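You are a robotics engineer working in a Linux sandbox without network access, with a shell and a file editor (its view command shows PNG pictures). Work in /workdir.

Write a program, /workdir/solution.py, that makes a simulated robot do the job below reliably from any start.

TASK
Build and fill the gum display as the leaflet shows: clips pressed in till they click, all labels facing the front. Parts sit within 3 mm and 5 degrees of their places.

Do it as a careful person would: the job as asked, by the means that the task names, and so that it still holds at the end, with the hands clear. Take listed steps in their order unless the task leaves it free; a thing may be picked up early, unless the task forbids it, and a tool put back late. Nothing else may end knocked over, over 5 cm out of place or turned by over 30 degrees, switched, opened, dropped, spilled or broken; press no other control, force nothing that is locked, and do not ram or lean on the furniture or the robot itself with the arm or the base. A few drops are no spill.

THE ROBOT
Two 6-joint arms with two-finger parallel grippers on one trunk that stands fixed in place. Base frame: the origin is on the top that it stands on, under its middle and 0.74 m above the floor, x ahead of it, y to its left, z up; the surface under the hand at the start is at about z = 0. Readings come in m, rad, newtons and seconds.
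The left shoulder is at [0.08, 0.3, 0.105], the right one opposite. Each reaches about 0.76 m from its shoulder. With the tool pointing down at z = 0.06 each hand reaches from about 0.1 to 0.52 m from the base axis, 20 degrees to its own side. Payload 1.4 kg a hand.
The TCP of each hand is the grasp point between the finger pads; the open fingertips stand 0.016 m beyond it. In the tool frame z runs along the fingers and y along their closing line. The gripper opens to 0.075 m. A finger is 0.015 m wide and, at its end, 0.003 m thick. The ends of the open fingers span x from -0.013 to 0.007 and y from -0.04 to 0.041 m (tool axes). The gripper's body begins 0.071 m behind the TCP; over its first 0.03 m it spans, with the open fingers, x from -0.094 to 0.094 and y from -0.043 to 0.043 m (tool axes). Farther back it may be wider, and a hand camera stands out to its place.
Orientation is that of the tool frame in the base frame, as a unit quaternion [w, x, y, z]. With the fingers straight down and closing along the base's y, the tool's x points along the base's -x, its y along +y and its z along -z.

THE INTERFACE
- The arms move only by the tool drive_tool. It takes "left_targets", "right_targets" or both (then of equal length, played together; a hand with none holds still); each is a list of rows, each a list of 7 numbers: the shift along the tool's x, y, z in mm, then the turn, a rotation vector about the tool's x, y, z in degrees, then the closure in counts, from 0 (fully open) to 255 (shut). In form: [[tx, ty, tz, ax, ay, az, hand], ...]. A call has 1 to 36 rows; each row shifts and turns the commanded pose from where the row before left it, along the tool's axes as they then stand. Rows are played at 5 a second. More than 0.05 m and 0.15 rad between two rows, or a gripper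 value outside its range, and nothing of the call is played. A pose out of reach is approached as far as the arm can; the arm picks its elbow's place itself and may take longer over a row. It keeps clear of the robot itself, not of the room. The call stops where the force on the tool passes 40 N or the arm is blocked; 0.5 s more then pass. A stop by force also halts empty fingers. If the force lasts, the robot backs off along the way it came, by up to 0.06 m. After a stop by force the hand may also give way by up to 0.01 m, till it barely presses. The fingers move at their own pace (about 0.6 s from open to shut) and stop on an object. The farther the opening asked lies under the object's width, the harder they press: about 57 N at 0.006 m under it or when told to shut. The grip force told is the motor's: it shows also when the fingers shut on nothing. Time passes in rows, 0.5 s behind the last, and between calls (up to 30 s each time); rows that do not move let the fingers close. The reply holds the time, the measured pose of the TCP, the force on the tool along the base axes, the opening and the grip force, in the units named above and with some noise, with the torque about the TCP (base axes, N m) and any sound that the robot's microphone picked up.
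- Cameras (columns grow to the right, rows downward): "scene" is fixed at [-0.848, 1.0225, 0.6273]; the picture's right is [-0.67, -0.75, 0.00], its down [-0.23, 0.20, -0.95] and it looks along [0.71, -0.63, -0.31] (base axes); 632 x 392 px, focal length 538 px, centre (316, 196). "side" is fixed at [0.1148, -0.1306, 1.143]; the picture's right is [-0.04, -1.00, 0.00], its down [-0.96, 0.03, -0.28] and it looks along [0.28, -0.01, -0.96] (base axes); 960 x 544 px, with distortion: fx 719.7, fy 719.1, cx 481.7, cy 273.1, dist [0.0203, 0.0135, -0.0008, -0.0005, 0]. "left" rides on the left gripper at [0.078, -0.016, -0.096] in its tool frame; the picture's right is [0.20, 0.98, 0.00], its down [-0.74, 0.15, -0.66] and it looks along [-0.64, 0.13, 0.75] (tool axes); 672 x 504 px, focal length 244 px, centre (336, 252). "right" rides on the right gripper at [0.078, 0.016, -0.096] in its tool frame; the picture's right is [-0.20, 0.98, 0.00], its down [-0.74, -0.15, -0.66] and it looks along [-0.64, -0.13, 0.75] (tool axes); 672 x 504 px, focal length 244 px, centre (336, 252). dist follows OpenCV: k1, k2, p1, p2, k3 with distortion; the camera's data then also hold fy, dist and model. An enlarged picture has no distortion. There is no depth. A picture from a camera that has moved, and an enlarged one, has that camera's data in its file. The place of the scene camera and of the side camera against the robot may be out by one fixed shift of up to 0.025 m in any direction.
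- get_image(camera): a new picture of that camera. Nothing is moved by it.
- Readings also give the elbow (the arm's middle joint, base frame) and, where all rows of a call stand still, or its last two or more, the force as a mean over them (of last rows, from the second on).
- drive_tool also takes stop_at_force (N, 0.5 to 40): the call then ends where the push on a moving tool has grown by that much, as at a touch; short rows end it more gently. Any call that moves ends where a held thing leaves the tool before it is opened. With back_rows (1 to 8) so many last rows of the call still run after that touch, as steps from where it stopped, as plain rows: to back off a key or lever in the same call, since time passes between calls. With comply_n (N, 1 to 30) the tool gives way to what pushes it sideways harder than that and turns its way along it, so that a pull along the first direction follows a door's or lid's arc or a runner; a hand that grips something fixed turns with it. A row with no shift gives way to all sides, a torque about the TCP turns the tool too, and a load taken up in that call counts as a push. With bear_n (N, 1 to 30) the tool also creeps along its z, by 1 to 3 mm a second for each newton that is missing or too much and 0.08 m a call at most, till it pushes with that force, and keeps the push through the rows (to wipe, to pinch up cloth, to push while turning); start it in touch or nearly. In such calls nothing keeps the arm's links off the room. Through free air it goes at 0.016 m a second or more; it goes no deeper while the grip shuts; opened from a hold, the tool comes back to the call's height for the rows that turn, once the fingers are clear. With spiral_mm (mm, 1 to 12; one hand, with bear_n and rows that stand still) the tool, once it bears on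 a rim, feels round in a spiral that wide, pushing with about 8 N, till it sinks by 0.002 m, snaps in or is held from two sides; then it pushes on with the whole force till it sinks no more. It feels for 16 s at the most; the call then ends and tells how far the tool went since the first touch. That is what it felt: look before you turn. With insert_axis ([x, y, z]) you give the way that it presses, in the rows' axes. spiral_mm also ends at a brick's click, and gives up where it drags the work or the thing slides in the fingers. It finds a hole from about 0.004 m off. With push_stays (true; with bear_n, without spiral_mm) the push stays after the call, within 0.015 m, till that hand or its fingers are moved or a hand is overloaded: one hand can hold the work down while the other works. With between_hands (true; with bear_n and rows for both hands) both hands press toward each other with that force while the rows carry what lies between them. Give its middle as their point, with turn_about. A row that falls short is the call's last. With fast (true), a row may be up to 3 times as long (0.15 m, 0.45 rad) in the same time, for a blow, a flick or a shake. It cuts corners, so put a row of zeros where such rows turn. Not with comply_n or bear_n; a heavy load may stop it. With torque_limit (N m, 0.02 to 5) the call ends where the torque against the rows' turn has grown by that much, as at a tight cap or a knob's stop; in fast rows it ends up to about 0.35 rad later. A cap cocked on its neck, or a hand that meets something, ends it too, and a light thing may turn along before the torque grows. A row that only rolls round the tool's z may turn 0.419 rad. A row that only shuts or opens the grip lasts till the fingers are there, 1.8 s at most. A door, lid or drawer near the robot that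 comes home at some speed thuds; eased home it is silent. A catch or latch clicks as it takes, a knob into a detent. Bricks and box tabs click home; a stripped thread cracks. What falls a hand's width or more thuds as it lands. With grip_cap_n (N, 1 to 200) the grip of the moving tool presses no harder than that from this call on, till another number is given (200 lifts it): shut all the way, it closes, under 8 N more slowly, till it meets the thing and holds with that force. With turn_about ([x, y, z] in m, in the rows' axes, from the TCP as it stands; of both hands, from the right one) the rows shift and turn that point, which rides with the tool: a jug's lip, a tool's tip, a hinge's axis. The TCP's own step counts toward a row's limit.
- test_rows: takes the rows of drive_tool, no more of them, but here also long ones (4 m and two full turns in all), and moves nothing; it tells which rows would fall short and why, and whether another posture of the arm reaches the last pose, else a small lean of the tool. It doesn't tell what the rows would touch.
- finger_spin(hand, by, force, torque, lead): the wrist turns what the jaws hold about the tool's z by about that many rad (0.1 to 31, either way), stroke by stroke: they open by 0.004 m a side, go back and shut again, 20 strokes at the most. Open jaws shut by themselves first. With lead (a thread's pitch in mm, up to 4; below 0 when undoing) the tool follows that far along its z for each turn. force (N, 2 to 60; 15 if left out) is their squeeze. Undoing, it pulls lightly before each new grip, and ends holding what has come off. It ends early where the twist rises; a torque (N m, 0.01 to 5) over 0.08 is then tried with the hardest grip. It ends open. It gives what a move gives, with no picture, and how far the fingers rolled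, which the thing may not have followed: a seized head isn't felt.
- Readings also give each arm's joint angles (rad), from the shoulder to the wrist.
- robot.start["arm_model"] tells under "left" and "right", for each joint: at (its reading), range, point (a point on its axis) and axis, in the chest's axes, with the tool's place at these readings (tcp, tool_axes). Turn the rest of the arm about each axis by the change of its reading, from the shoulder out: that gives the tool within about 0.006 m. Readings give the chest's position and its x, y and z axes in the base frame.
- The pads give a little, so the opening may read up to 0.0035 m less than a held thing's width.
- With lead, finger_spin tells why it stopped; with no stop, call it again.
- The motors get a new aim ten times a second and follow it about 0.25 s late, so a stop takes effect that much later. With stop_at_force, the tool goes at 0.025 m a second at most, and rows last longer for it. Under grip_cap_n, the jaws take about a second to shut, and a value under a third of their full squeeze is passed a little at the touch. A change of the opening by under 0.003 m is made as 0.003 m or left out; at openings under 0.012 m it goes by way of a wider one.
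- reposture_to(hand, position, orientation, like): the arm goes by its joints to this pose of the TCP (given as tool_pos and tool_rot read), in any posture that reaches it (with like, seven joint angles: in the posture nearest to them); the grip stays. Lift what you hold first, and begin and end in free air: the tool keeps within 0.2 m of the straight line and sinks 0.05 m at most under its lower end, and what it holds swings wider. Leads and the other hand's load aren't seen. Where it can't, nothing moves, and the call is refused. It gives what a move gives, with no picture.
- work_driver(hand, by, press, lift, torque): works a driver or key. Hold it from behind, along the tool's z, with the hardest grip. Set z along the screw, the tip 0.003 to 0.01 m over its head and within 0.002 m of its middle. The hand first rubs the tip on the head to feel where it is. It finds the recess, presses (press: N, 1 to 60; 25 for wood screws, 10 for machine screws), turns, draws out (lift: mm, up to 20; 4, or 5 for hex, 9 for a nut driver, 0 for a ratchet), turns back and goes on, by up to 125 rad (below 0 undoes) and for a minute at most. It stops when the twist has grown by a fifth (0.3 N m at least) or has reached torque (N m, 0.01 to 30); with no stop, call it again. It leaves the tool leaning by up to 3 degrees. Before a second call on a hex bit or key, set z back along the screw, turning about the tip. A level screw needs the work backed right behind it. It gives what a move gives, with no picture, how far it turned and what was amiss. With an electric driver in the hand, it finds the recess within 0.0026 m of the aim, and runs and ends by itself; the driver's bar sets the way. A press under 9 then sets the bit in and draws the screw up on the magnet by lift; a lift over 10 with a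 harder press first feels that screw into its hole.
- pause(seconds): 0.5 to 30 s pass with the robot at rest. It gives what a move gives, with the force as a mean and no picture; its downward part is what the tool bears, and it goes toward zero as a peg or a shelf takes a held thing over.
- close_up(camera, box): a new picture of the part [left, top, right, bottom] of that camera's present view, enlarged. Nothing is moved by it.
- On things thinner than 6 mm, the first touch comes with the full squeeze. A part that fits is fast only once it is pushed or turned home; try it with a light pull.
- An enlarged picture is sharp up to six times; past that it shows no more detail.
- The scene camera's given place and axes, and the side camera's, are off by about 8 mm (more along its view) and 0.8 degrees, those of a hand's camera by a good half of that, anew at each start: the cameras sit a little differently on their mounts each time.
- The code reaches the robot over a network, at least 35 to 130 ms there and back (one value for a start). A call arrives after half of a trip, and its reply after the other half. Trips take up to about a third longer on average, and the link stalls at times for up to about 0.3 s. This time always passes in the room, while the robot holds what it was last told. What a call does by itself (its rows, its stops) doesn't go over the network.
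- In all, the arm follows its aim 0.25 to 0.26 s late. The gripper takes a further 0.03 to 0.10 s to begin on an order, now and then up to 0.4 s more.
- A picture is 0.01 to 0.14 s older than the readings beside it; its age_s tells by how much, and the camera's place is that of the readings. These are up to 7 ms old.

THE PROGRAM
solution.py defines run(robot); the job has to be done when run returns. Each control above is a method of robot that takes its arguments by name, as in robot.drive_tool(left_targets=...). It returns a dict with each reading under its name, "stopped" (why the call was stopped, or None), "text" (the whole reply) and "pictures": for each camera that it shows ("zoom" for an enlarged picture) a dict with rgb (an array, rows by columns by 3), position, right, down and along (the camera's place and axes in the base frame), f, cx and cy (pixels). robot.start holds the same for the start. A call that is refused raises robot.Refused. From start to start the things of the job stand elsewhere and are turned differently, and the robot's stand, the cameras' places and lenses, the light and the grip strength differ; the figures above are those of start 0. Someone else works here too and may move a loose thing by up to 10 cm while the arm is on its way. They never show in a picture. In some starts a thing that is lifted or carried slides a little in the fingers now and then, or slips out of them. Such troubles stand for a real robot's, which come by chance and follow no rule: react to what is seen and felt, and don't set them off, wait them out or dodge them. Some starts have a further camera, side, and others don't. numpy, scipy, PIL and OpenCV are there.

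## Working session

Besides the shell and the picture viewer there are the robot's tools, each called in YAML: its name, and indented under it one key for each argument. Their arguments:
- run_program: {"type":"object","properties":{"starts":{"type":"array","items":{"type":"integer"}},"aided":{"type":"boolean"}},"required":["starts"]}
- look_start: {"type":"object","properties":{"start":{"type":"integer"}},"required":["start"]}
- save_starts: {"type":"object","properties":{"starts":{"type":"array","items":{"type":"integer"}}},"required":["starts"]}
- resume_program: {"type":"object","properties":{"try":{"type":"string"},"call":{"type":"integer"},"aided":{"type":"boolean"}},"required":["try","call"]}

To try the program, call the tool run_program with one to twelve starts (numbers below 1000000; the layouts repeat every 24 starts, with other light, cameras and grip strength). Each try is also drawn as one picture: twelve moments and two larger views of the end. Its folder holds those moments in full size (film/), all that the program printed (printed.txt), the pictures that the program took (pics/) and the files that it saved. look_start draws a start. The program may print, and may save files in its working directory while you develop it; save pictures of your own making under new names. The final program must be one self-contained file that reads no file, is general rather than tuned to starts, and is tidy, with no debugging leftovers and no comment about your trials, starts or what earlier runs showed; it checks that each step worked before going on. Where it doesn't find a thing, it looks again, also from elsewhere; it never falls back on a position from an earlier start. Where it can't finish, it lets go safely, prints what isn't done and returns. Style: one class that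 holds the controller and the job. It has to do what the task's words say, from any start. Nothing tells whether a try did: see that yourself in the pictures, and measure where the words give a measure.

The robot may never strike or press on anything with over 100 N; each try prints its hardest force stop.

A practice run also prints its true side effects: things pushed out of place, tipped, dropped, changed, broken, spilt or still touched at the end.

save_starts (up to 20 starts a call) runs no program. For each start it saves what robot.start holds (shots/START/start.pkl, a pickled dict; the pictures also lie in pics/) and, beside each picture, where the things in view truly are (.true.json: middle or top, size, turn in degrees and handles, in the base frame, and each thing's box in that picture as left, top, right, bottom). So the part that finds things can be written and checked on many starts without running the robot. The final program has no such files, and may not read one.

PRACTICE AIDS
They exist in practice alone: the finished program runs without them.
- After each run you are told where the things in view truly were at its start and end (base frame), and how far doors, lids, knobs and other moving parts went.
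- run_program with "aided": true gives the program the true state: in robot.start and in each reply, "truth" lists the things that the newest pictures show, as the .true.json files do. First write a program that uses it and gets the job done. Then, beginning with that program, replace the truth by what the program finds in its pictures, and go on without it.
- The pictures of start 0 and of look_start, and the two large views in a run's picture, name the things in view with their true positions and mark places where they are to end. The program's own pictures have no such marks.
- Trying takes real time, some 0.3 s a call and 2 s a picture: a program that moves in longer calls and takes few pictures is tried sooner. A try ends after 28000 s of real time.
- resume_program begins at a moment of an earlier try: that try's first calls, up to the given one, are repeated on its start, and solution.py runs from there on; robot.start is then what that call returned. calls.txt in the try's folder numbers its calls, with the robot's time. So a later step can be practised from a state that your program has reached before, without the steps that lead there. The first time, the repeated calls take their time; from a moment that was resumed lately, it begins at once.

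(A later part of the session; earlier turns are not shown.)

```bash
cd /workdir && cat src/c_vision.py src/g_find.py src/d_cal.py
```

```text
# ---------------------------------------------------------------- vision

def project(view, points):
    """Pixels of points that are given in the camera's frame."""
    return points[..., :2] / np.maximum(points[..., 2:], 1e-3) * view.focal + view.centre


def rays(view, pixels):
    """Directions, in the view's outer frame, in which pixels look."""
    flat = (np.asarray(pixels, float) - view.centre) / view.focal
    return np.concatenate([flat, np.ones(flat.shape[:-1] + (1,))], -1) @ view.pose[:3, :3].T


def on_level(view, pixels, height):
    ray, eye = rays(view, pixels), view.pose[:3, 3]
    return eye + ray * (height - eye[2]) / np.minimum(ray[..., 2:], -1e-3)


def in_picture(view, pixels, border=3):
    return ((pixels > border) & (pixels < np.array(view.rgb.shape[1::-1]) - 1 - border)).all(-1)


def sample(image, pixels):
    grid = pixels.reshape(len(pixels), -1, 2).astype(np.float32)
    values = cv2.remap(image, grid, None, cv2.INTER_LINEAR, borderMode=cv2.BORDER_REPLICATE)
    return values.reshape(pixels.shape[:-1] + image.shape[2:])


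def blur(image, sigma):
    if sigma > 4 and min(image.shape[:2]) > 16:
        small = cv2.resize(image, None, fx=0.5, fy=0.5, interpolation=cv2.INTER_AREA)
        return cv2.resize(blur(small, sigma / 2), image.shape[1::-1])
    return cv2.GaussianBlur(image, (0, 0), sigma)


def paint(view, solids):
    """Marks the pixels that convex solids cover, with a margin round them."""
    mask, near = np.zeros(view.rgb.shape[:2], np.uint8), 0.01
    for solid in solids:
        points = apply(inv(view.pose), solid)
        front, back = points[points[:, 2] > near], points[points[:, 2] <= near]
        if len(front):
            share = (front[:, None, 2:] - near) / (front[:, None, 2:] - back[:, 2:])
            cuts = (front[:, None] + share * (back - front[:, None])).reshape(-1, 3)
            pixels = project(view, np.r_[front, cuts]).clip(-2e4, 2e4)
            cv2.fillConvexPoly(mask, cv2.convexHull(pixels.round().astype(np.int32)), 1)
    return cv2.dilate(mask, np.ones((2 * round(view.focal / 75) + 1,) * 2))


def behind(hull, eye, points, grow=-1e-4):
    """Whether a convex solid lies between the eye and each point."""
    start = hull[:, :3] @ eye + hull[:, 3] - grow
    rate = (points - eye) @ hull[:, :3].T
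    cross = -start / np.where(abs(rate) < 1e-12, 1e-12, rate)
    return np.where(rate <= -1e-12, cross, 0).max(1) < np.where(rate > -1e-12, cross, 1).min(1).clip(max=1)


def tones(view):
    """Lightness, redness and blueness of each pixel against the table's colour."""
    ratio = np.log((blur(np.float32(view.rgb), 0.7) / np.float32(view.table) + 0.06) / 1.06)
    red, green, blue = cv2.split(ratio)
    return (red + green + blue) / 3, red - green, blue - green


def above(value, level, width):
    return np.clip((value - level) / width + 0.5, 0, 1)


def colour_map(view, colour):
    """How much each pixel looks like the named colour, from 0 to 255."""
    if colour in view.maps:
        return view.maps[colour]
    light, red, blue = tones(view)
    rules = {
        "other": lambda: 1 - above(-abs(blue - red / 2), -0.09, 0.05) * above(-abs(red), -0.09, 0.05)
        * above(light, -0.5, 0.2),
        "white": lambda: above(blue - red / 2 + 0.2 * light.clip(0, 0.3), 0.065, 0.07)
        * above(light, -0.55, 0.2) * above(-abs(red), -0.2, 0.1),
        "grey": lambda: above(blue - red / 2, 0.14, 0.08) * above(-abs(red + 0.08), -0.14, 0.08)
        * above(-light, 0.1, 0.15) * above(light, -0.85, 0.2),
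        "dark": lambda: above(-light, 0.6, 1.2),
        "black": lambda: above(-light, 0.72, 0.35) * above(-abs(red + 0.05), -0.22, 0.1),
        "teal": lambda: above(-red, 0.4, 0.3) * above(-abs(blue - 0.22), -0.22, 0.1),
        "pale teal": lambda: above(-red, 0.2, 0.12) * above(blue, 0.0, 0.1),
        "mint": lambda: above(-red, 0.35, 0.3) * above(-blue, 0.0, 0.1),
        "strawberry": lambda: above(red, 0.22, 0.2) * above(blue, 0.12, 0.1),
        "lemon": lambda: above(-blue - red, 0.33, 0.3) * above(red, -0.15, 0.1),
        "brown": lambda: above(red, 0.14, 0.1) * above(-blue, 0.06, 0.1) * above(blue + red, -0.25, 0.15),
    }
    view.maps[colour] = np.uint8(255 * rules[colour]())
    return view.maps[colour]


def outline(shape, T, view, blockers):
    """The edge samples of a shape at pose T that a view shows, with their pixels and normals."""
    to_camera = inv(view.pose) @ T
    eye = inv(to_camera)[:3, 3]
    edges = shape.edges
    facing = [dot(edges[:, k:k + 3], eye - edges[:, :3]) > 0 for k in (6, 9)]
    kind = edges[:, 24]
    rim = (facing[0] ^ facing[1]) & (kind != FLOOR)
    sharp = (dot(edges[:, 6:9], edges[:, 9:12]) < 0.8) | (kind == BORDER)
    seen = apply(to_camera, edges[:, :3])
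    pixels = project(view, seen)
    keep = (rim | facing[0] & facing[1] & sharp) & (seen[:, 2] > 0.02) & in_picture(view, pixels)
    for hull in shape.hulls + [hull @ T for hull in blockers]:
        keep[keep] = ~behind(hull, eye, edges[keep, 21:24])
    edges, pixels, rim, kind, depth = edges[keep], pixels[keep], rim[keep], kind[keep], seen[keep, 2]

    def moved(vectors):
        return project(view, apply(to_camera, edges[:, :3] + vectors)) - pixels

    along = moved(1e-4 * edges[:, 3:6])
    normals = unit(along)[:, ::-1] * [1, -1]
    normals *= np.where(dot(normals, moved(1e-4 * edges[:, 18:21])) < 0, -1, 1)[:, None]
    narrow = np.any([front[keep] & (abs(dot(normals, moved(edges[:, k:k + 3]))) < 2.5)
                     for front, k in zip(facing, (12, 15))], 0)
    signed = rim & (kind == TINTED)
    beyond = eye + 3 * rays(view, pixels + 2 * normals) @ T[:3, :3]
    for hull in shape.hulls[:shape.tinted]:
        signed[signed] = ~behind(hull, eye, beyond[signed])
    keep = (rim | ~narrow) & (norm(along) * depth > 0.25e-4 * view.focal)
    return Record(points=edges[keep, :3], pixels=pixels[keep], normals=normals[keep], rim=rim[keep],
                  signed=(signed | (kind >= BORDER))[keep], view=view)


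def thinned(lines, count):
    pick = np.linspace(0, len(lines.points) - 1, min(count, len(lines.points))).astype(int)
    return Record(**{k: v if k == "view" else v[pick] for k, v in vars(lines).items()})


def line_jacobian(lines, T, centre):
    """How far each edge sample moves along its normal (pixels) as the pose is nudged."""
    view = lines.view
    points = apply(T, lines.points)
    seen = apply(inv(view.pose), points)
    slope = np.c_[lines.normals, -dot(lines.normals, seen[:, :2]) / seen[:, 2]] * view.focal / seen[:, 2:]
    slope = slope @ view.pose[:3, :3].T
    return np.c_[slope, np.cross(points - apply(T, centre), slope)]


def with_edges(view, colour):
    """A copy of a view with what fits need: its contrasts, its thin edges and the slope of a colour's map."""
    mix = np.array([[0.33, 0.34, 0.33], [0.9, -0.9, 0], [-0.6, -0.6, 1.2]]) / view.table
    image = blur(cv2.transform(np.float32(view.rgb), mix), 0.7)
    dx, dy = cv2.Sobel(image, -1, 1, 0) / 8, cv2.Sobel(image, -1, 0, 1) / 8
    total = np.ones((1, 3), np.float32)
    cosine, sine = cv2.transform(dx * dx - dy * dy, total), cv2.transform(2 * dx * dy, total)
    power, angle = cv2.cartToPolar(cosine, sine)
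    gx, gy = cv2.polarToCart(np.sqrt(power) * 4000, angle / 2)
    ridge = cv2.Canny(gx.astype(np.int16), gy.astype(np.int16), 24, 24, L2gradient=True) > 0
    weight = ridge / (power + (0.008 + 0.014 * image[..., 0].clip(0, 1)) ** 2)
    slopes = [cv2.Sobel(colour_map(view, colour), cv2.CV_32F, k, 1 - k, scale=1 / 8 / 255) for k in (1, 0)]
    return Record(**vars(view), contrast=image, field=cv2.merge([cosine * weight, sine * weight, *slopes]))


def search(shape, guess, prior, view, blockers, rng):
    """Coarse-to-fine random search for the pose whose edges agree best with the picture."""
    root = np.linalg.cholesky(prior)
    steps = 1.3 * rng.standard_normal((900, 6))
    steps[0] = 0
    best, sigma = guess, None
    while sigma is None or sigma > 0.9:
        lines = thinned(outline(shape, best, view, blockers), 160)
        if len(lines.points) < 6:
            break
        J = line_jacobian(lines, best, shape.centre) @ root
        motion = J.T @ J / len(J)
        if sigma is None:
            sigma = np.clip(np.sqrt(np.trace(motion)) / 3, 1.6, 14)
        else:
            jitter = np.linalg.cholesky(np.linalg.inv(motion / sigma ** 2 + 6 * np.eye(6)))
            noise = rng.standard_normal((16 * len(steps), 6)) @ jitter.T
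            steps = np.r_[steps, np.repeat(steps, 16, 0) + noise * rng.uniform(0.3, 1.5, (len(noise), 1))]
        poses = nudge(guess, steps @ root.T, shape.centre)
        pixels = project(view, apply(inv(view.pose) @ poses, lines.points))
        low = np.maximum(pixels.min((0, 1)) - 3 * sigma, 0).astype(int)
        high = np.minimum(pixels.max((0, 1)) + 3 * sigma + 2, 1e4).astype(int)
        patch = np.tanh(blur(view.field[low[1]:high[1], low[0]:high[0]], sigma) * np.float32(2.5 * sigma))
        nx, ny = lines.normals.T
        wanted = np.c_[nx * nx - ny * ny, 2 * nx * ny, -1.5 * lines.normals * lines.signed[:, None]]
        agreement = np.einsum("hnc,nc->hn", sample(patch, pixels - low), wanted.astype(np.float32))
        score = (agreement * in_picture(view, pixels, 0)).mean(1) - 0.004 * dot(steps, steps)
        order = np.argsort(-score)[:20]
        steps, best = steps[order], poses[order[0]]
        sigma /= 1.35
    return best


def nearest_edges(lines, reach):
    """Offset along each normal to the likeliest edge nearby, and how clear that edge is."""
    offsets = np.arange(-reach - 1.5, reach + 1.51, 0.5)
    across = lines.pixels[:, None] + lines.normals[:, None] * offsets[:, None]
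    along = (lines.normals[:, ::-1] * [1, -1])[:, None]
    profile = sum(sample(lines.view.contrast, across + k * along) for k in (-1.5, 0, 1.5)) / 3
    slope = norm(profile[:, 2:] - profile[:, :-2])
    before, middle, after, offsets = slope[:, :-2], slope[:, 1:-1], slope[:, 2:], offsets[2:-2]
    floor = 0.006 + 0.012 * profile[..., 0].mean(1, keepdims=True).clip(0, 1)
    clarity = ((middle >= before) & (middle >= after)) * middle ** 2 / (middle ** 2 + floor ** 2)
    pick = np.arange(len(slope)), (clarity * middle ** 0.3 * np.exp(-(offsets / reach) ** 2)).argmax(1)
    bend = np.minimum(before[pick] - 2 * middle[pick] + after[pick], -1e-9)
    return offsets[pick[1]] + (0.25 * (before[pick] - after[pick]) / bend).clip(-0.3, 0.3), clarity[pick]


def refine(shape, start, guess, prior, view, blockers):
    """Robust least-squares fit of a shape's edges, held to the guess by the prior."""
    T, stiffness = start, np.linalg.inv(prior)
    for reach in (4, 3, 2.5, 2, 2):
        lines = outline(shape, T, view, blockers)
        if len(lines.points) < 12:
            return Record(pose=guess, quality=0.0, covariance=prior)
        J = line_jacobian(lines, T, shape.centre)
        offset, clarity = nearest_edges(lines, reach)
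        scale = np.maximum(reach / 2.5, 0.3 * MM * norm(J[:, :3]))
        pull, step = stiffness @ gap(guess, T, shape.centre), np.zeros(6)
        for _ in range(5):
            weight = clarity / (1 + ((offset - J @ step) / scale) ** 2) ** 2 / scale ** 2
            information = J.T @ (J * weight[:, None]) + stiffness
            step = np.linalg.solve(information, J.T @ (weight * offset) + pull)
        T = nudge(T, step, shape.centre)
    quality = np.mean(clarity * np.exp(-0.5 * ((offset - J @ step) / scale) ** 2))
    return Record(pose=T, quality=quality, covariance=np.linalg.inv(information))


def label_turn(T, view, colour, blockers):
    """The turn of a pot about its axis that brings its two labels to where the picture has their colour."""
    angles, turns = np.arange(0, 360, 3) * DEG, np.arange(-90, 90, 1.5) * DEG
    eye, normals = apply(inv(T), view.pose[:3, 3]), np.tile(radial(angles), (9, 1))
    points = (POT_RADIUS * normals + np.outer(np.linspace(*LABEL_Z, 11)[1:-1].repeat(len(angles)), Z)) * MM
    pixels = project(view, apply(inv(view.pose) @ T, points))
    weights = (dot(normals, unit(eye - points)) - 0.05).clip(0) * in_picture(view, pixels)
    for hull in blockers:
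        weights *= ~behind(hull @ T, eye, points)
    evidence = (weights * (sample(colour_map(view, colour), pixels) / 255 - 0.3)).reshape(9, -1).sum(0)
    labelled = above(np.cos(2 * (angles - turns[:, None])), np.cos(2 * LABEL_HALF_ANGLE), 0.3)
    return turn(2, turns[np.argmax(labelled @ evidence - 0.2 * turns ** 2)])


def table_colour(views):
    """The yellowest of the colours that fill much of the table in these pictures."""
    logs = []
    for view in views:
        grid = np.mgrid[0:view.rgb.shape[1]:8, 0:view.rgb.shape[0] * 2 // 3:8].reshape(2, -1).T
        x, y, _ = on_level(view, grid, 0).T
        column, row = grid[(x > 0.05) & (x < 0.5) & (abs(y) < 0.55)].T
        logs.append(np.log(blur(np.float32(view.rgb), 1.5)[row, column] + 1))
    logs = np.concatenate(logs)
    logs = logs[logs[:, 1] > np.median(logs[:, 1]) - 0.4]
    hues = logs[:, ::2] - logs[:, 1:2]
    seeds = hues[::max(1, len(hues) // 250)]
    near = cdist(seeds, hues) < 0.025
    common = near.sum(1) > 0.4 * near.sum(1).max()
    hue = seeds[np.where(common, seeds[:, 0] - seeds[:, 1], -9).argmax()]
    for _ in range(8):
        near = norm(hues - hue) < 0.035
        hue = hues[near].mean(0)
    return np.exp(np.median(logs[near], 0)) - 1


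def exposed(table, rgb):
    """The table's colour at the exposure of this picture."""
    ratio = np.log((blur(np.float32(rgb), 1.5)[::4, ::4].reshape(-1, 3) + 1) / (table + 1))
    alike = (np.ptp(ratio, axis=1) < 0.05) & (abs(ratio[:, 1]) < 0.5)
    return table * np.exp(np.percentile(ratio[alike, 1], 55)) if alike.mean() > 0.03 else table


def level_grid(centre, counts, cell):
    steps = [np.arange(-count, count + 1) * cell for count in counts]
    return centre + np.stack(np.meshgrid(*steps, 0, indexing="ij"), -1)[:, :, 0]


def from_above(view, colour, grid):
    """For each point of a grid: how much it has the colour, how much it is not bare table, and if it shows."""
    seen = apply(inv(view.pose), grid)
    pixels = project(view, seen)
    tint, other = (sample(colour_map(view, name), pixels) / 255 for name in (colour, "other"))
    not_robot = (tint > 0.5) & (colour in LANE_X)
    shown = in_picture(view, pixels) & (seen[..., 2] > 0.02) & (sample(view.covered, pixels) <= not_robot)
    return np.float32([tint, np.maximum(tint, 0.4 * other), shown]) * shown


def spots(kind, views, centre, reach):
    """Places, the likeliest first, where the views agree on a patch of this kind's colour."""
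    cell = kind.shape.radius / 7
    middle = np.concatenate(kind.shape.solids[:kind.shape.tinted]).mean(0)
    found, distinct = [], []
    for height in np.unique((apply(kind.rests, middle[None])[:, 0, 2] / cell / 3).round()) * cell * 3:
        grid = level_grid(centre + height * Z, np.ceil(np.divide(reach, cell)), cell)
        tint, other, shown = sum(from_above(view, kind.colour, grid) for view in views)
        peak = blur(tint / (shown + 0.1 * len(views)), 1.5) - blur(other, 6) / (blur(shown, 6) + 0.01)
        tops = (peak == cv2.dilate(peak, np.ones((5, 5)))) & (peak > -0.1) & (tint > 0.2 * shown)
        found += zip(peak[tops], grid[tops])
    for _, spot in sorted(found, key=lambda item: -item[0]):
        if all(norm((spot - other)[:2]) > 2.5 * cell for other in distinct):
            distinct.append(spot)
    return distinct


def silhouettes(shape, poses, eye, spot, cell, size):
    """For each pose, a shape's tinted part, its plain part and a ring round both, as cast on a level grid."""
    ray = [apply(poses, solid) - eye for solid in shape.solids]
    flat = [eye - spot + r * (spot[2] - eye[2]) / np.minimum(r[..., 2:], -0.01) for r in ray]
    corners = [(2 * points[..., 1::-1] / cell + size).astype(np.int32) for points in flat]
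    drawn = np.zeros((len(poses), 2 * size, 2 * size, 2), np.uint8)
    for k, far_to_near in enumerate(np.argsort([-norm(r.mean(1)) for r in ray], 0).T.tolist()):
        for number in far_to_near:
            cv2.fillConvexPoly(drawn[k], cv2.convexHull(corners[number][k]), (255 * (number < shape.tinted), 255))
    inside, whole = cv2.split(cv2.resize(np.concatenate(drawn), None, fx=0.5, fy=0.5, interpolation=cv2.INTER_AREA))
    ring = cv2.dilate(whole, np.ones((5, 5))) - whole
    return (np.float32([inside, whole - inside, ring]).reshape(3, len(poses), -1) / 255) ** 2


def match(kind, views, spot):
    """How well each resting pose's silhouette fits near a spot (up to 1), and where it fits best."""
    cell, half, slide = kind.shape.radius / 12, 18, 7
    size, poses = 2 * half + 1, shift(spot * [1, 1, 0]) @ kind.rests
    grid = level_grid(spot, [half + slide] * 2, cell)
    eyes = np.array([view.pose[:3, 3] for view in views])
    sharpness = (eyes[:, 2] - spot[2]).clip(1e-3) / norm(eyes - spot) ** 2
    patches = np.array([from_above(view, kind.colour, grid) for view in views])
    evidence, area, doubt = 0, 0, 1e-6
    for k in np.argsort(-sharpness * patches[:, 2, half:-half, half:-half].sum((1, 2)))[:6]:
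        inside, plain, ring = silhouettes(kind.shape, poses, eyes[k], spot, cell, size)
        windows = np.lib.stride_tricks.sliding_window_view(patches[k], (size, size), (1, 2))
        tint, other, shown = windows.reshape(3, -1, size * size).swapaxes(1, 2)
        seen, clutter = inside @ shown, ring @ (other + 0.5 * (1 - shown)) / (ring.sum(1)[:, None] + 1)
        bare = plain @ (shown - other / 0.4).clip(0) / ((plain + 0.5 * inside).sum(1)[:, None] + 1)
        evidence += sharpness[k] * (inside @ tint - seen * (1.2 * clutter + 0.6 * bare))
        area += sharpness[k] * seen
        doubt = max(doubt, 0.2 * sharpness[k] * inside.sum(1).max())
    score = evidence / (area + doubt)
    return score.max(1), shift(level_grid(np.zeros(3), [slide] * 2, cell).reshape(-1, 3)[score.argmax(1)]) @ poses


def print_ahead(sign, view):
    """Above zero if a view shows the sign's print on its front or its blank side behind; below zero if the reverse."""
    plate = apply(sign.pose, block(range(-80, 81, 8), [0], range(125, 166, 5)) * MM)
    tint, _, shown = from_above(view, sign.kind.colour, plate[:, None])
    eye = (view.pose[:3, 3] - plate.mean(0)) @ sign.pose[:3, :3]
    return (tint - 0.25 * shown).mean() * -eye[1] / norm(eye) ** 3


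def likeliest(scores, poses, count):
    """The best of these poses that differ clearly in how they are turned."""
    chosen = []
    for k in np.argsort(-scores):
        if len(chosen) < count and all(norm(gap(poses[k], other)[3:]) > 0.6 for other in chosen):
            chosen.append(poses[k])
    return chosen


# ---------------------------------------------------------------- the arms' own errors

# Deviations to expect of the joints' offsets, their sag per N m, the wrist's play, and the root's place and tilt.
# An arm's errors are in these units; six more tell how its camera's seat differs from its first fit.
ERROR_SPREAD = np.r_[np.array([0.7, 0.7, 0.7, 2.5, 2, 2.5, 0.03, 0.03, 0.1, 0.15, 0.08]) * DEG,
                     [15 * MM] * 3, 0.4 * DEG, DEG]
ERROR_COUNT = len(ERROR_SPREAD) + 6
USUAL_SAG = np.array([0.03, 0.02, 0.22, 0.2]) * DEG
USUAL_PLAY = 0.16 * DEG


def true_joints(errors, q):
    """Where the joints really stand at these readings."""
    values = errors[..., None, :-6] * ERROR_SPREAD
    torque = weight_torques(np.atleast_2d(q))[..., 1:5]
    true = q + values[..., :6]
    true[..., 1:5] += (values[..., 6:10] + USUAL_SAG) * (torque - [2, 4, 0, 0])
    true[..., 3:5] += (values[..., 10:11] + USUAL_PLAY) * np.tanh(torque[..., 2:] / 0.1)
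    return true if q.ndim > 1 else true[..., 0, :]


def read_joints(errors, true):
    """The readings at which the joints really stand like this."""
    q = true
    for _ in range(3):
        q = q + true - true_joints(errors, q)
    return q


def true_root(hand, errors):
    values = errors[..., 11:16] * ERROR_SPREAD[11:]
    return arm_root(hand) @ turn(0, values[..., 3], values[..., :3]) @ turn(1, values[..., 4])


def true_mount(arm, errors):
    return inv(nudge(arm.fingers.pose, errors[..., -6:] @ arm.fingers.root.T)) @ nominal_mount(arm.hand)


def calibrate(arms, sightings, base):
    """Fits each arm's errors and the base's pose to all sightings of the base; returns that pose.

    In front of its shoulder, each TCP is taken to be within a few millimetres of its reading.
    """
    def misfit(x):
        parts = [x[:, 3:]]
        for (hand, arm), errors in zip(arms.items(), np.split(x[:, 3:], 2, 1)):
            root, own = true_root(hand, errors)[:, None], [s for s in sightings if s.hand == hand]
            ahead = shift([(reach, 0.25 * SIDE[hand], 0.05) for reach in (0.25, 0.45)]) @ POINT_DOWN
            wrong = (forward(root, true_joints(errors, inverse(arm_root(hand), ahead))) - ahead)[..., :3, 3]
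            parts.append(wrong.reshape(len(x), -1) / (3 * MM))
            if own:
                q, seen, weights = (stacked(own, name) for name in ("q", "seen", "weights"))
                found = forward(root, true_joints(errors, q)) @ true_mount(arm, errors)[:, None] @ seen
                wrong = gap(found, (base @ turn(2, x[:, 2] * DEG, x[:, :3] * [MM, MM, 0]))[:, None])
                wrong = (weights @ wrong[..., None])[..., 0]
                parts.append((wrong / np.sqrt(1 + dot(wrong, wrong)[0, :, None] / tolerance)).reshape(len(x), -1))
        return np.concatenate(parts, 1)

    x = np.concatenate([np.zeros(3), *(arm.errors for arm in arms.values())])
    for tolerance in (1e3, 100, 30, 15, 15):
        rows = misfit(x + 1e-3 * np.eye(len(x) + 1, len(x), -1))
        x -= np.linalg.lstsq((rows[1:] - rows[0]).T / 1e-3, rows[0], rcond=None)[0]
    for arm, errors in zip(arms.values(), np.split(x[3:], 2)):
        arm.errors, arm.root, arm.mount = errors, true_root(arm.hand, errors), true_mount(arm, errors)
    return base @ turn(2, x[2] * DEG, x[:3] * [MM, MM, 0])


def sighting(view, fit, centre):
    """A fit of the base, kept in the camera's frame and weighted by how far it can be trusted."""
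    lever = np.eye(6)
    lever[:3, 3:] = np.cross(fit.pose[:3, :3] @ centre, np.eye(3)).T
    J = jacobian(arm_root(view.hand), view.q, apply(inv(view.tool), fit.pose[:3, 3]))
    covariance = 4 * lever @ fit.covariance @ lever.T + (0.07 * DEG) ** 2 * J @ J.T + spread(0.3, 0.05)
    return Record(hand=view.hand, q=view.q, seen=inv(view.pose) @ fit.pose,
                  weights=np.linalg.inv(np.linalg.cholesky(covariance)))
```

```bash
cd /workdir && cat src/e_space.py src/f_grips.py src/h_plan.py
```

```text
# ---------------------------------------------------------------- free space

def obstacle(T, corners):
    """The box, or the cylinder if they are many, that holds these corners at pose T."""
    if len(corners) == 8:
        own = pose(unit(corners[[4, 2, 1]] - corners[0]).T)
        T, corners = T @ own, apply(inv(own), corners)
    low, high = corners.min(0), corners.max(0)
    half = (high - low) / 2
    radius = half[0] * (len(corners) > 60)
    centre, extent = apply(T, low + half), abs(T[:3, :3]) @ half
    return Record(axes=T[:3, :3], centre=centre, half=half - [radius, radius, 0], radius=radius,
                  low=centre - extent, high=centre + extent)


def obstacles_of(things):
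    return [obstacle(thing.pose, solid) for thing in things for solid in thing.kind.shape.solids]


def clearance(points, radii, obstacles, balls=None, enough=0.03):
    """For each set of spheres, its least distance to the obstacles and to further spheres."""
    flat, radii = points.reshape(-1, 3), np.broadcast_to(radii, points.shape[:-1]).ravel()
    least = np.full(len(flat), enough)
    low, high = flat.T - (radii + enough), flat.T + (radii + enough)
    lowest, highest = low.min(1, initial=9), high.max(1, initial=-9)

    def within(a, b):
        if (a > highest).any() or (b < lowest).any():
            return []
        near = np.flatnonzero((low[2] < b[2]) & (low[1] < b[1]) & (high[1] > a[1]))
        return near[(low[0, near] < b[0]) & (high[0, near] > a[0])]

    for thing in obstacles:
        near = within(thing.low, thing.high)
        if len(near):
            x, y, z = (abs((flat[near] - thing.centre) @ thing.axes) - thing.half).T
            out = np.hypot(x.clip(0), y.clip(0)) + np.maximum(x, y).clip(max=0) - thing.radius
            out = np.hypot(out.clip(0), z.clip(0)) + np.maximum(out, z).clip(max=0)
            least[near] = np.minimum(least[near], out - radii[near])
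    for group in np.array_split(balls, len(balls) // 12 + 1) if balls is not None else ():
        near = within((group[:, :3] - group[:, 3:]).min(0), (group[:, :3] + group[:, 3:]).max(0))
        if len(near):
            least[near] = np.minimum(least[near], (cdist(flat[near], group[:, :3]) - group[:, 3]).min(1) - radii[near])
    return least.reshape(points.shape[:-1]).min(-1)


def chain(a, b, radius, count):
    return np.c_[np.linspace(a, b, count), np.full(count, radius)] * MM


def finger_balls():
    rows, sections = [], np.array(FINGER_SECTIONS)[::-1].T
    for z in (14.2, 10.5, 6, 1, -5, -12, -20, -30, -41, -53):
        x0, x1, inner, outer = (np.interp(z, sections[0], column) for column in sections[1:5])
        r = (outer - inner) / 2
        count = round((x0 - x1 - 1.5 * r) / max(4.5, 1.9 * r)) + 1
        rows.append(chain([x0 - 0.8 * r, inner + r, z], [x1 + 0.8 * r, inner + r, z], r, count))
    return np.concatenate(rows)


FINGER_BALLS = finger_balls()
HAND_BALLS = np.concatenate([chain([-2, y, -75], [-85, y, -75], 17, 5) for y in (-33, -11, 11, 33)]
                            + [chain([87, -15, -106], [87, 15, -106], 21, 3), chain([60, 0, -114], [0, 0, -120], 20, 3),
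                               chain([-78, 0, -100], [-44, 0, -110], 26, 2), chain([-44, 0, -112], [-44, 0, -140], 36, 2)])
LINK_BALLS = (chain([0, 0, 140], [0, 0, 264], 50, 3), chain([30, 0, 50], [245, 0, 60], 46, 6),
              chain([-25, 0, -74], [25, 0, -74], 44, 2))
ROBOT_SOLIDS = [(turn(1, -12 * DEG, -0.01 * X), lathe([(30, 0), (30, 900)]) * MM),
                (shift(-0.02 * X), lathe([(54, 0), (54, 80)]) * MM)]
ROBOT_SOLIDS += [(shift(arm_root(hand)[:3, 3] * [1, 1, 0]), solid * MM) for hand in SIDE
                 for solid in (slab(76, 204, 0, 22), lathe([(50, 0), (50, 140)]))]
FIXTURES = [obstacle(*solid) for solid in ROBOT_SOLIDS]
JOINT_LEVERS = np.array([0.45, 0.45, 0.4, 0.26, 0.2, 0.13])
ROOM = 0.022
GRIP_PLAY = 0.018
RELEASE_PLAY = 0.011


def tool_balls(opening, load=()):
    """Spheres (x, y, z, radius) that stand for the gripper and the points of its load."""
    finger = FINGER_BALLS + [0, opening / 2, 0, 0]
    return np.r_[finger, finger * [1, -1, 1, 1], HAND_BALLS, np.c_[np.reshape(load, (-1, 3)), np.zeros(len(load))]]


def placed(T, balls):
    return np.c_[apply(T, balls[:, :3]), balls[:, 3]]


def arm_balls(root, q, tool):
    return np.concatenate([placed(T, balls) for T, balls in zip(links(root, q), (*LINK_BALLS, tool))])


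def link_solids(root, q):
    """Convex solids round the upper arm, the forearm and the wrist."""
    ball = unit(block(*[(-1, 0, 1)] * 3))
    return [apply(T, np.concatenate([b[:3] + b[3] * ball for b in balls] + [0.04 * ball]))
            for T, balls in zip(links(root, q), LINK_BALLS)]


def room(space, q):
    """The free distance round an arm in each of these postures."""
    groups = (*LINK_BALLS, space.tool)
    frames = links(space.root, q)
    points = np.concatenate([apply(T, balls[:, :3]) for T, balls in zip(frames, groups)], 1)
    radii = np.concatenate(groups)[:, 3]
    free = np.minimum(clearance(points, radii, space.obstacles, space.other), (points[..., 2] - radii).min(1) - space.floor)
    outer = space.tool[norm(space.tool[:, :3] + WRIST_TO_TCP) > 0.11][::3]
    for T, balls in zip(frames, LINK_BALLS[:2]):
        local, axis = apply(inv(T) @ frames[3], outer[:, :3]) - balls[0, :3], balls[-1, :3] - balls[0, :3]
        apart = norm(local - (local @ axis / dot(axis, axis)).clip(0, 1)[..., None] * axis)
        free = np.minimum(free, 2 * ((apart - outer[:, 3]).min(1) - balls[0, 3]))
    return free


def stride(a, b):
    return norm((a - b) * JOINT_LEVERS)


def raised(space, q, height):
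    """The posture with the TCP that much higher, tilted where the joints' limits ask for it."""
    goal, weights = shift(height * Z) @ forward(space.root, q), np.repeat([1, 0.04], 3)
    free = np.ones(6)
    for _ in range(8):
        J = jacobian(space.root, q) * weights[:, None] * free
        q = q + np.linalg.solve(J.T @ J + 2e-4 * np.eye(6), J.T @ (gap(goal, forward(space.root, q)) * weights)).clip(-0.3, 0.3)
        free = free * ((q > space.low) & (q < space.high))
        q = q.clip(space.low, space.high)
    return q


def find_path(space, start, goal, rng, growth=0.15):
    """Postures between which the arm can go straight in joint space, or None."""
    ends = room(space, np.array([start, goal])) - 2 * MM

    def passable(a, b):
        q = np.linspace(a, b, int(stride(a, b) / 0.012) + 2)
        wanted = np.minimum(ends[0] + growth * stride(q, start), ends[1] + growth * stride(q, goal)).clip(max=ROOM)
        return all((room(space, q[k::3]) >= wanted[k::3]).all() for k in range(min(3, len(q))))

    if passable(start, goal):
        return [start, goal]
    trees = [[[start]], [[goal]]]
    for tree, height in product(trees, (0.03, 0.03, 0.04, 0.05, 0.07, 0.08)):
        above_it = raised(space, tree[-1][-1], height)
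        if passable(tree[-1][-1], above_it):
            tree.append(tree[-1] + [above_it])
    pairs = sorted(product(*trees), key=lambda pair: len(pair[0]) ** 2 + len(pair[1]) ** 2)
    path = next((a + b[::-1] for a, b in pairs if passable(a[-1], b[-1])), None)
    for attempt in range(0 if path else 500):
        tree, other = trees[attempt % 2], trees[1 - attempt % 2]
        aim = (start + rng.random() * (goal - start) + rng.normal([0, -0.3, -0.1, 0, 0, 0], 0.6)).clip(space.low, space.high)
        branch = min(tree, key=lambda b: stride(b[-1], aim) * rng.uniform(1, 1.5))
        step = branch[-1] + (aim - branch[-1]) * min(1, rng.uniform(0.02, 0.2) / stride(aim, branch[-1]))
        if passable(branch[-1], step):
            tree.append(branch + [step])
            twin = min(other, key=lambda b: stride(b[-1], step) * rng.uniform(1, 1.5))
            if passable(step, twin[-1]):
                path = (tree[-1] + twin[::-1])[::-1 if attempt % 2 else 1]
                break
    if not path:
        return find_path(space, start, goal, rng, growth / 4) if growth > 0.02 else None
    for _ in range(16):
        i, j = np.sort(rng.integers(len(path) - 1, size=2))
        a, b = (path[k] + rng.random() * (path[k + 1] - path[k]) for k in (i, j))
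        if i < j and passable(a, b):
            path = path[:i + 1] + [a, b] + path[j + 1:]
    return path


def paced(path, step=0.045):
    """Postures along a path, one for each row of a drive."""
    q = np.concatenate([np.linspace(a, b, int(stride(a, b) / 0.002) + 2) for a, b in zip(path, path[1:])])
    T = forward(np.eye(4), q)
    moves = gap(T[1:], T[:-1])
    effort = np.max([norm(moves[:, :3]) / step, norm(moves[:, 3:]) / 0.14, abs(np.diff(q, axis=0)).max(1) / 0.2], 0)
    spent = np.r_[0, np.cumsum(effort)]
    marks = np.linspace(0, spent[-1], int(spent[-1]) + 2)[1:]
    return np.stack([np.interp(marks, spent, joint) for joint in q.T], 1)


def viewpoints(arm, target, distances, rng, count=3000):
    """Random postures in which the hand's camera sees a point from above, beyond the fingertips."""
    bearing = np.arctan2(*(target - arm.root[:3, 3])[1::-1])
    pitch, lean, roll, across, down, distance = rng.uniform([-1.7, -1.1, -2, -0.6, -0.6, distances[0]],
                                                            [0.2, 1.1, 2, 0.6, -0.3, distances[1]], (count, 6)).T
    T = turn(2, bearing) @ turn(1, pitch) @ turn(0, lean) @ POINT_DOWN @ turn(2, roll)
    seen = unit(np.c_[across, down, np.ones(count)]) * distance[:, None]
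    T[:, :3, 3] = target - (T @ arm.mount @ shift(seen))[:, :3, 3]
    steepness = ((T @ arm.mount)[:, 2, 3] - target[2]) / distance
    q = inverse(arm.root, T)
    keep = (slack(read_joints(arm.errors, q)) > 0.08) & (steepness > 0.6)
    return q[keep], steepness[keep]


# ---------------------------------------------------------------- the kinds of things, and ways to hold them

def pinches(close, inward, tips, tilts, width, cost, seats=False, depth=0.0):
    """Tool poses in a part's frame that close along one axis and reach inward to the given points (mm)."""
    grips = []
    for tip, tilt, across in product(tips, tilts, (close, -close)):
        along = rot(close * tilt * DEG) @ inward
        corner = 0 if depth else 5.85 * abs(np.sin(tilt * DEG))
        T = pose(np.c_[np.cross(across, along), across, along], (tip - corner * inward) * MM)
        grips.append(Record(pose=T @ shift([0.85 * MM, 0, depth * MM - FINGER_TIP]), width=width * MM,
                            cost=cost + 0.5 * (tilt / 45) ** 2, seats=seats))
    return grips


def fan(limit, step=15):
    return np.arange(-limit, limit + 1, step)


def strip_grips(places, end):
    """By the blade, to seat a divider or the rail; by the flange of its foot, to lift one that lies."""
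    grips = pinches(Y, -Z, [(0, 0, 9)], fan(50, 10), 2.6, 0, True)
    grips += pinches(Y, -Z, [(x, 0, 9) for x in (-12, 12)], fan(50, 10), 2.6, 0.2, True)
    grips += pinches(Y, -Z, [(x, 0, 9) for x in (-end, end)], fan(60, 20), 2.6, 0.3)
    for side in (1, -1):
        grips += pinches(Z, -side * Y, [(x, side * 2, 2.4) for x in places], fan(45), FOOT_HEIGHT, 0.5)
    return grips


def ticket_grips():
    grips = pinches(Y, -Z, [(0, 0.9, 9)], fan(50, 10), 3.4, 0, True)
    grips += pinches(Y, -Z, [(x, 0.9, 14) for x in (-8, 8)], fan(50, 10), 3.4, 0.2, True)
    for side in (1, -1):
        grips += pinches(X, -side * Y, [(0, -3 * side, 4)], fan(45), 48, 0.3)
        grips += pinches(Z, -side * Y, [(x, 0.9 + side * 2.4, 2.4) for x in (-12, 12)], fan(45), FOOT_HEIGHT, 1.0)
        grips += pinches(Y, side * X, [(0, 0.9, 20)], fan(30), 3.4, 0.5)
    return grips


def pusher_grips():
    grips = pinches(Y, -Z, [(0, -10.8, 27)], fan(30, 10), 2.4, 0, True)
    grips += pinches(Y, -Z, [(0, -10.8, 38)], fan(60, 10), 2.4, 0.3, True, 10)
    for side in (1, -1):
        grips += pinches(X, -side * Y, [(0, -6 * side, 3)], fan(45), 30, 0.3)
        grips += pinches(Y, side * X, [(6 * side, -10.8, 42)], fan(30), 2.4, 0.5)
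    return grips


def pot_grips():
    return [grip for close in radial(np.arange(0, 180, 15) * DEG)
            for grip in pinches(close, -Z, [(0, 0, 68)], fan(105), 45, 0, True, 7)]


def sign_grips():
    grips = pinches(Y, -Z, [(x, 0, 143) for x in (-25, 0, 25)], fan(60), 3.8, 0, True, 10)
    for side in (1, -1):
        grips += pinches(Y, unit(side * X - Z), [(-70 * side, 0, 140)], fan(45), 3.8, 1.0, True, 10)
        grips += pinches(X, side * Y, [(x, 2 * side, 108) for x in POST_X], fan(45), 10, 1.0)
    return grips


def fitting(grips, shape):
    """The grips in which only the pads touch a shape, each with the way back that frees the fingers from it."""
    part, backs = [obstacle(np.eye(4), solid) for solid in shape.solids], np.arange(0, 0.09, 0.004)
    for grip in grips:
        shut, held = tool_balls(0), placed(grip.pose, tool_balls(grip.width + 2 * MM))
        free = clearance(apply(grip.pose @ shift(-np.outer(backs, Z)), shut[:, :3]), shut[:, 3], part)
        back = backs[free < 0.002].max(initial=0) + 0.022
        if back < 0.072 and clearance(held[:, :3], held[:, 3], part) > 0:
            yield Record(**vars(grip), back=shift(-back * Z))


def make_kind(name, shape, colour, grips=(), rests=None, twin=False, step=7.5):
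    """A kind of thing; a twin looks and serves the same when it is turned by half a turn."""
    stances, poses = [], []
    for rest in rests or rest_poses(shape):
        upright = rest[2, 2] > 0.99
        if upright or not twin or rest[2, 1] > 0.5:
            stances.append(rest)
            poses += list(turn(2, np.arange(0, 180 if twin and upright else 360, step) * DEG) @ rest)
    points = shape.edges[::len(shape.edges) // 90 + 1, :3]
    grips = list(fitting(grips, shape))
    return Record(name=name, shape=shape, colour=colour, grips=grips, stances=np.array(stances), rests=np.array(poses),
                  twins=turn(2, np.pi * np.arange(1 + twin)), points=points, stations=None)


def make_kinds():
    def fixture(name, shape, colour):
        return make_kind(name, shape, colour, rests=[shift(-shape.centre * [1, 1, 0])], twin=True)

    leaflet, pot, ticket = leaflet_shape(), pot_shape(), ticket_shape()
    lying = turn(0, np.pi / 2, [0, pot.centre[2], POT_RADIUS * MM])
    kinds = [make_kind("leaflet", leaflet, "other", rests=[turn(2, np.pi) @ shift(-leaflet.centre * Y)], twin=True),
             fixture("carton", make_shape([slab(190, 130, 0, 100)], step=8), "brown"),
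             fixture("holder", make_shape([slab(170, 34, 0, 28)], step=5), "brown"),
             fixture("base", base_shape(), "grey"),
             make_kind("divider", divider_shape(), "white", strip_grips((-45, -25, 0, 25, 45), 40), twin=True),
             make_kind("rail", rail_shape(), "teal", strip_grips((-60, -30, 0, 30, 60), 50), twin=True),
             make_kind("pusher", pusher_shape(), "black", pusher_grips(), step=15),
             make_kind("sign", sign_shape(), "pale teal", sign_grips())]
    for flavour in LANE_X:
        kinds += [make_kind(flavour + " ticket", ticket, flavour, ticket_grips(), step=15),
                  make_kind(flavour + " pot", pot, flavour, pot_grips(), [np.eye(4), lying], True, 15)]
    return {kind.name: kind for kind in kinds}


def make_places(kinds):
    """Where each part goes on the base, in the leaflet's order; depth is how far it sinks into its hole."""
    def place(name, x, y, z=BASE_TOP - POCKET_DEPTH, depth=POCKET_DEPTH, yaw=0.0):
        return Record(kind=kinds[name], pose=turn(2, yaw, np.array([x, y, z]) * MM), depth=depth * MM,
                      clips=z < BASE_TOP, thing=None, clicked=False)

    places = [place("divider", x, DIVIDER_Y, yaw=np.pi / 2) for x in DIVIDER_X]
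    places += [place("pusher", x, PUSHER_Y) for x in LANE_X.values()]
    places += [place("rail", 0, RAIL_Y)]
    places += [place(flavour + " ticket", x, TICKET_Y) for flavour, x in LANE_X.items()]
    places += [place(flavour + " pot", x, y, BASE_TOP, 0) for y in POT_Y for flavour, x in LANE_X.items()]
    return places + [place("sign", 0, SOCKET_Y, BASE_TOP, SOCKET_TOP - BASE_TOP)]


def centre_of(thing):
    return apply(thing.pose, thing.kind.shape.centre)


def corners_of(thing):
    return apply(thing.pose, thing.kind.shape.corners)


# ---------------------------------------------------------------- choosing grips

LIFT = shift(0.035 * Z)
ENTRY = np.array([0, -0.008, 0.045])
PRESS_FORCES = (14, 22, 28, 32, 35)
HANDOVER_COST = 2.0
SET_DOWN_COST = 3.0


def reach_costs(arm, *tools):
    """Costs that grow as the arm nears its limits in any of the given tool poses; infinite beyond them."""
    least = np.ones(tools[0].shape[:-2])
    for T in tools:
        left = least > 0.03
        least[left] = np.minimum(least[left], slack(inverse(arm.root, T[left]) - arm.errors[:6] * ERROR_SPREAD[:6]))
    return np.where(least > 0.03, 0.06 / least.clip(0.03), np.inf)


def make_stations(kind, arms, rng):
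    """Poses on the table and in the air at which a part can change grips, with what each grip costs there.

    The columns are the grips of the left hand, then those of the right hand.
    """
    is_pot, count = kind.name.endswith("pot"), len(kind.grips)
    balls = np.array([placed(grip.pose, tool_balls(grip.width + GRIP_PLAY)) for grip in kind.grips])
    stance = rng.integers(1 if is_pot else len(kind.stances), size=2500)
    table = turn(2, rng.uniform(0, 2 * np.pi, 2500), rng.uniform([0.12, -0.45, 0], [0.5, 0.45, 0], (2500, 3)))
    table = table @ kind.stances[stance]
    air = pose(Rotation.from_quat(rng.standard_normal((4000, 4))).as_matrix(),
               rng.uniform([0.2, -0.12, 0.09], [0.42, 0.12, 0.22], (4000, 3))) @ shift(-kind.shape.centre)
    table_costs, air_costs = (np.full((len(poses), 2 * count), np.inf, np.float32) for poses in (table, air))
    for k, (arm, (grip, hand)) in enumerate(product(arms, zip(kind.grips, balls))):
        usable = ((apply(kind.stances, hand[:, :3])[..., 2] - hand[:, 3]).min(1) > 0.001)[stance]
        if kind.name != "sign":
            tools = table[usable] @ grip.pose
            table_costs[usable, k] = reach_costs(arm, tools, LIFT @ tools, tools @ grip.back)
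        if not is_pot:
            tools = air @ grip.pose
            air_costs[:, k] = reach_costs(arm, tools, tools @ grip.back @ shift(-0.015 * Z))
            air_costs[:, k] += 2 * tools[:, 2, 3] + 2 * (tools[:, 2, 2] + 0.5).clip(0)

    ways = stacked(kind.grips, "pose")[:, :3, 2]
    pairs = np.full((2 * count, 2 * count), np.inf, np.float32)
    for k, left in enumerate(air_costs.T[:count]):
        both = (left[left < 9, None] + air_costs[left < 9, count:]).min(0, initial=np.inf)
        apart = np.flatnonzero((both < 9) & (ways @ ways[k] < 0.5))
        if len(apart):
            free = clearance(balls[apart, :, :3], balls[apart, :, 3], [], balls[k], 0.02)
            pairs[k, count + apart] = pairs[count + apart, k] = both[apart] + crowding(free - 0.003) + HANDOVER_COST
    return Record(table=table, table_costs=table_costs, air=air, air_costs=air_costs, pair_costs=pairs)


def crowding(free):
    return np.where(free > 0.001, 0.008 / free.clip(0.001), np.inf)


def cheapest_chain(start, finish, holding, table, pairs):
    """The cheapest way from a first grip to a last, as (grip, table station or None) steps, and its cost."""
    to_go, choices = finish + holding, []
    for _ in range(3):
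        resting, passing = table + to_go, pairs + to_go
        putting = table + resting.min(1)[:, None] + SET_DOWN_COST
        options = np.array([finish, passing.min(1), putting.min(0)])
        choices.append((options.argmin(0), passing.argmin(1), putting.argmin(0), resting.argmin(1)))
        to_go = options.min(0) + holding
    grip, steps = np.argmin(start + to_go), []
    for option, taker, station, picker in choices[::-1]:
        if option[grip] == 0:
            break
        steps.append((grip, station[grip] if option[grip] == 2 else None))
        grip = picker[station[grip]] if option[grip] == 2 else taker[grip]
    return steps + [(grip, None)], np.min(start + to_go)
```

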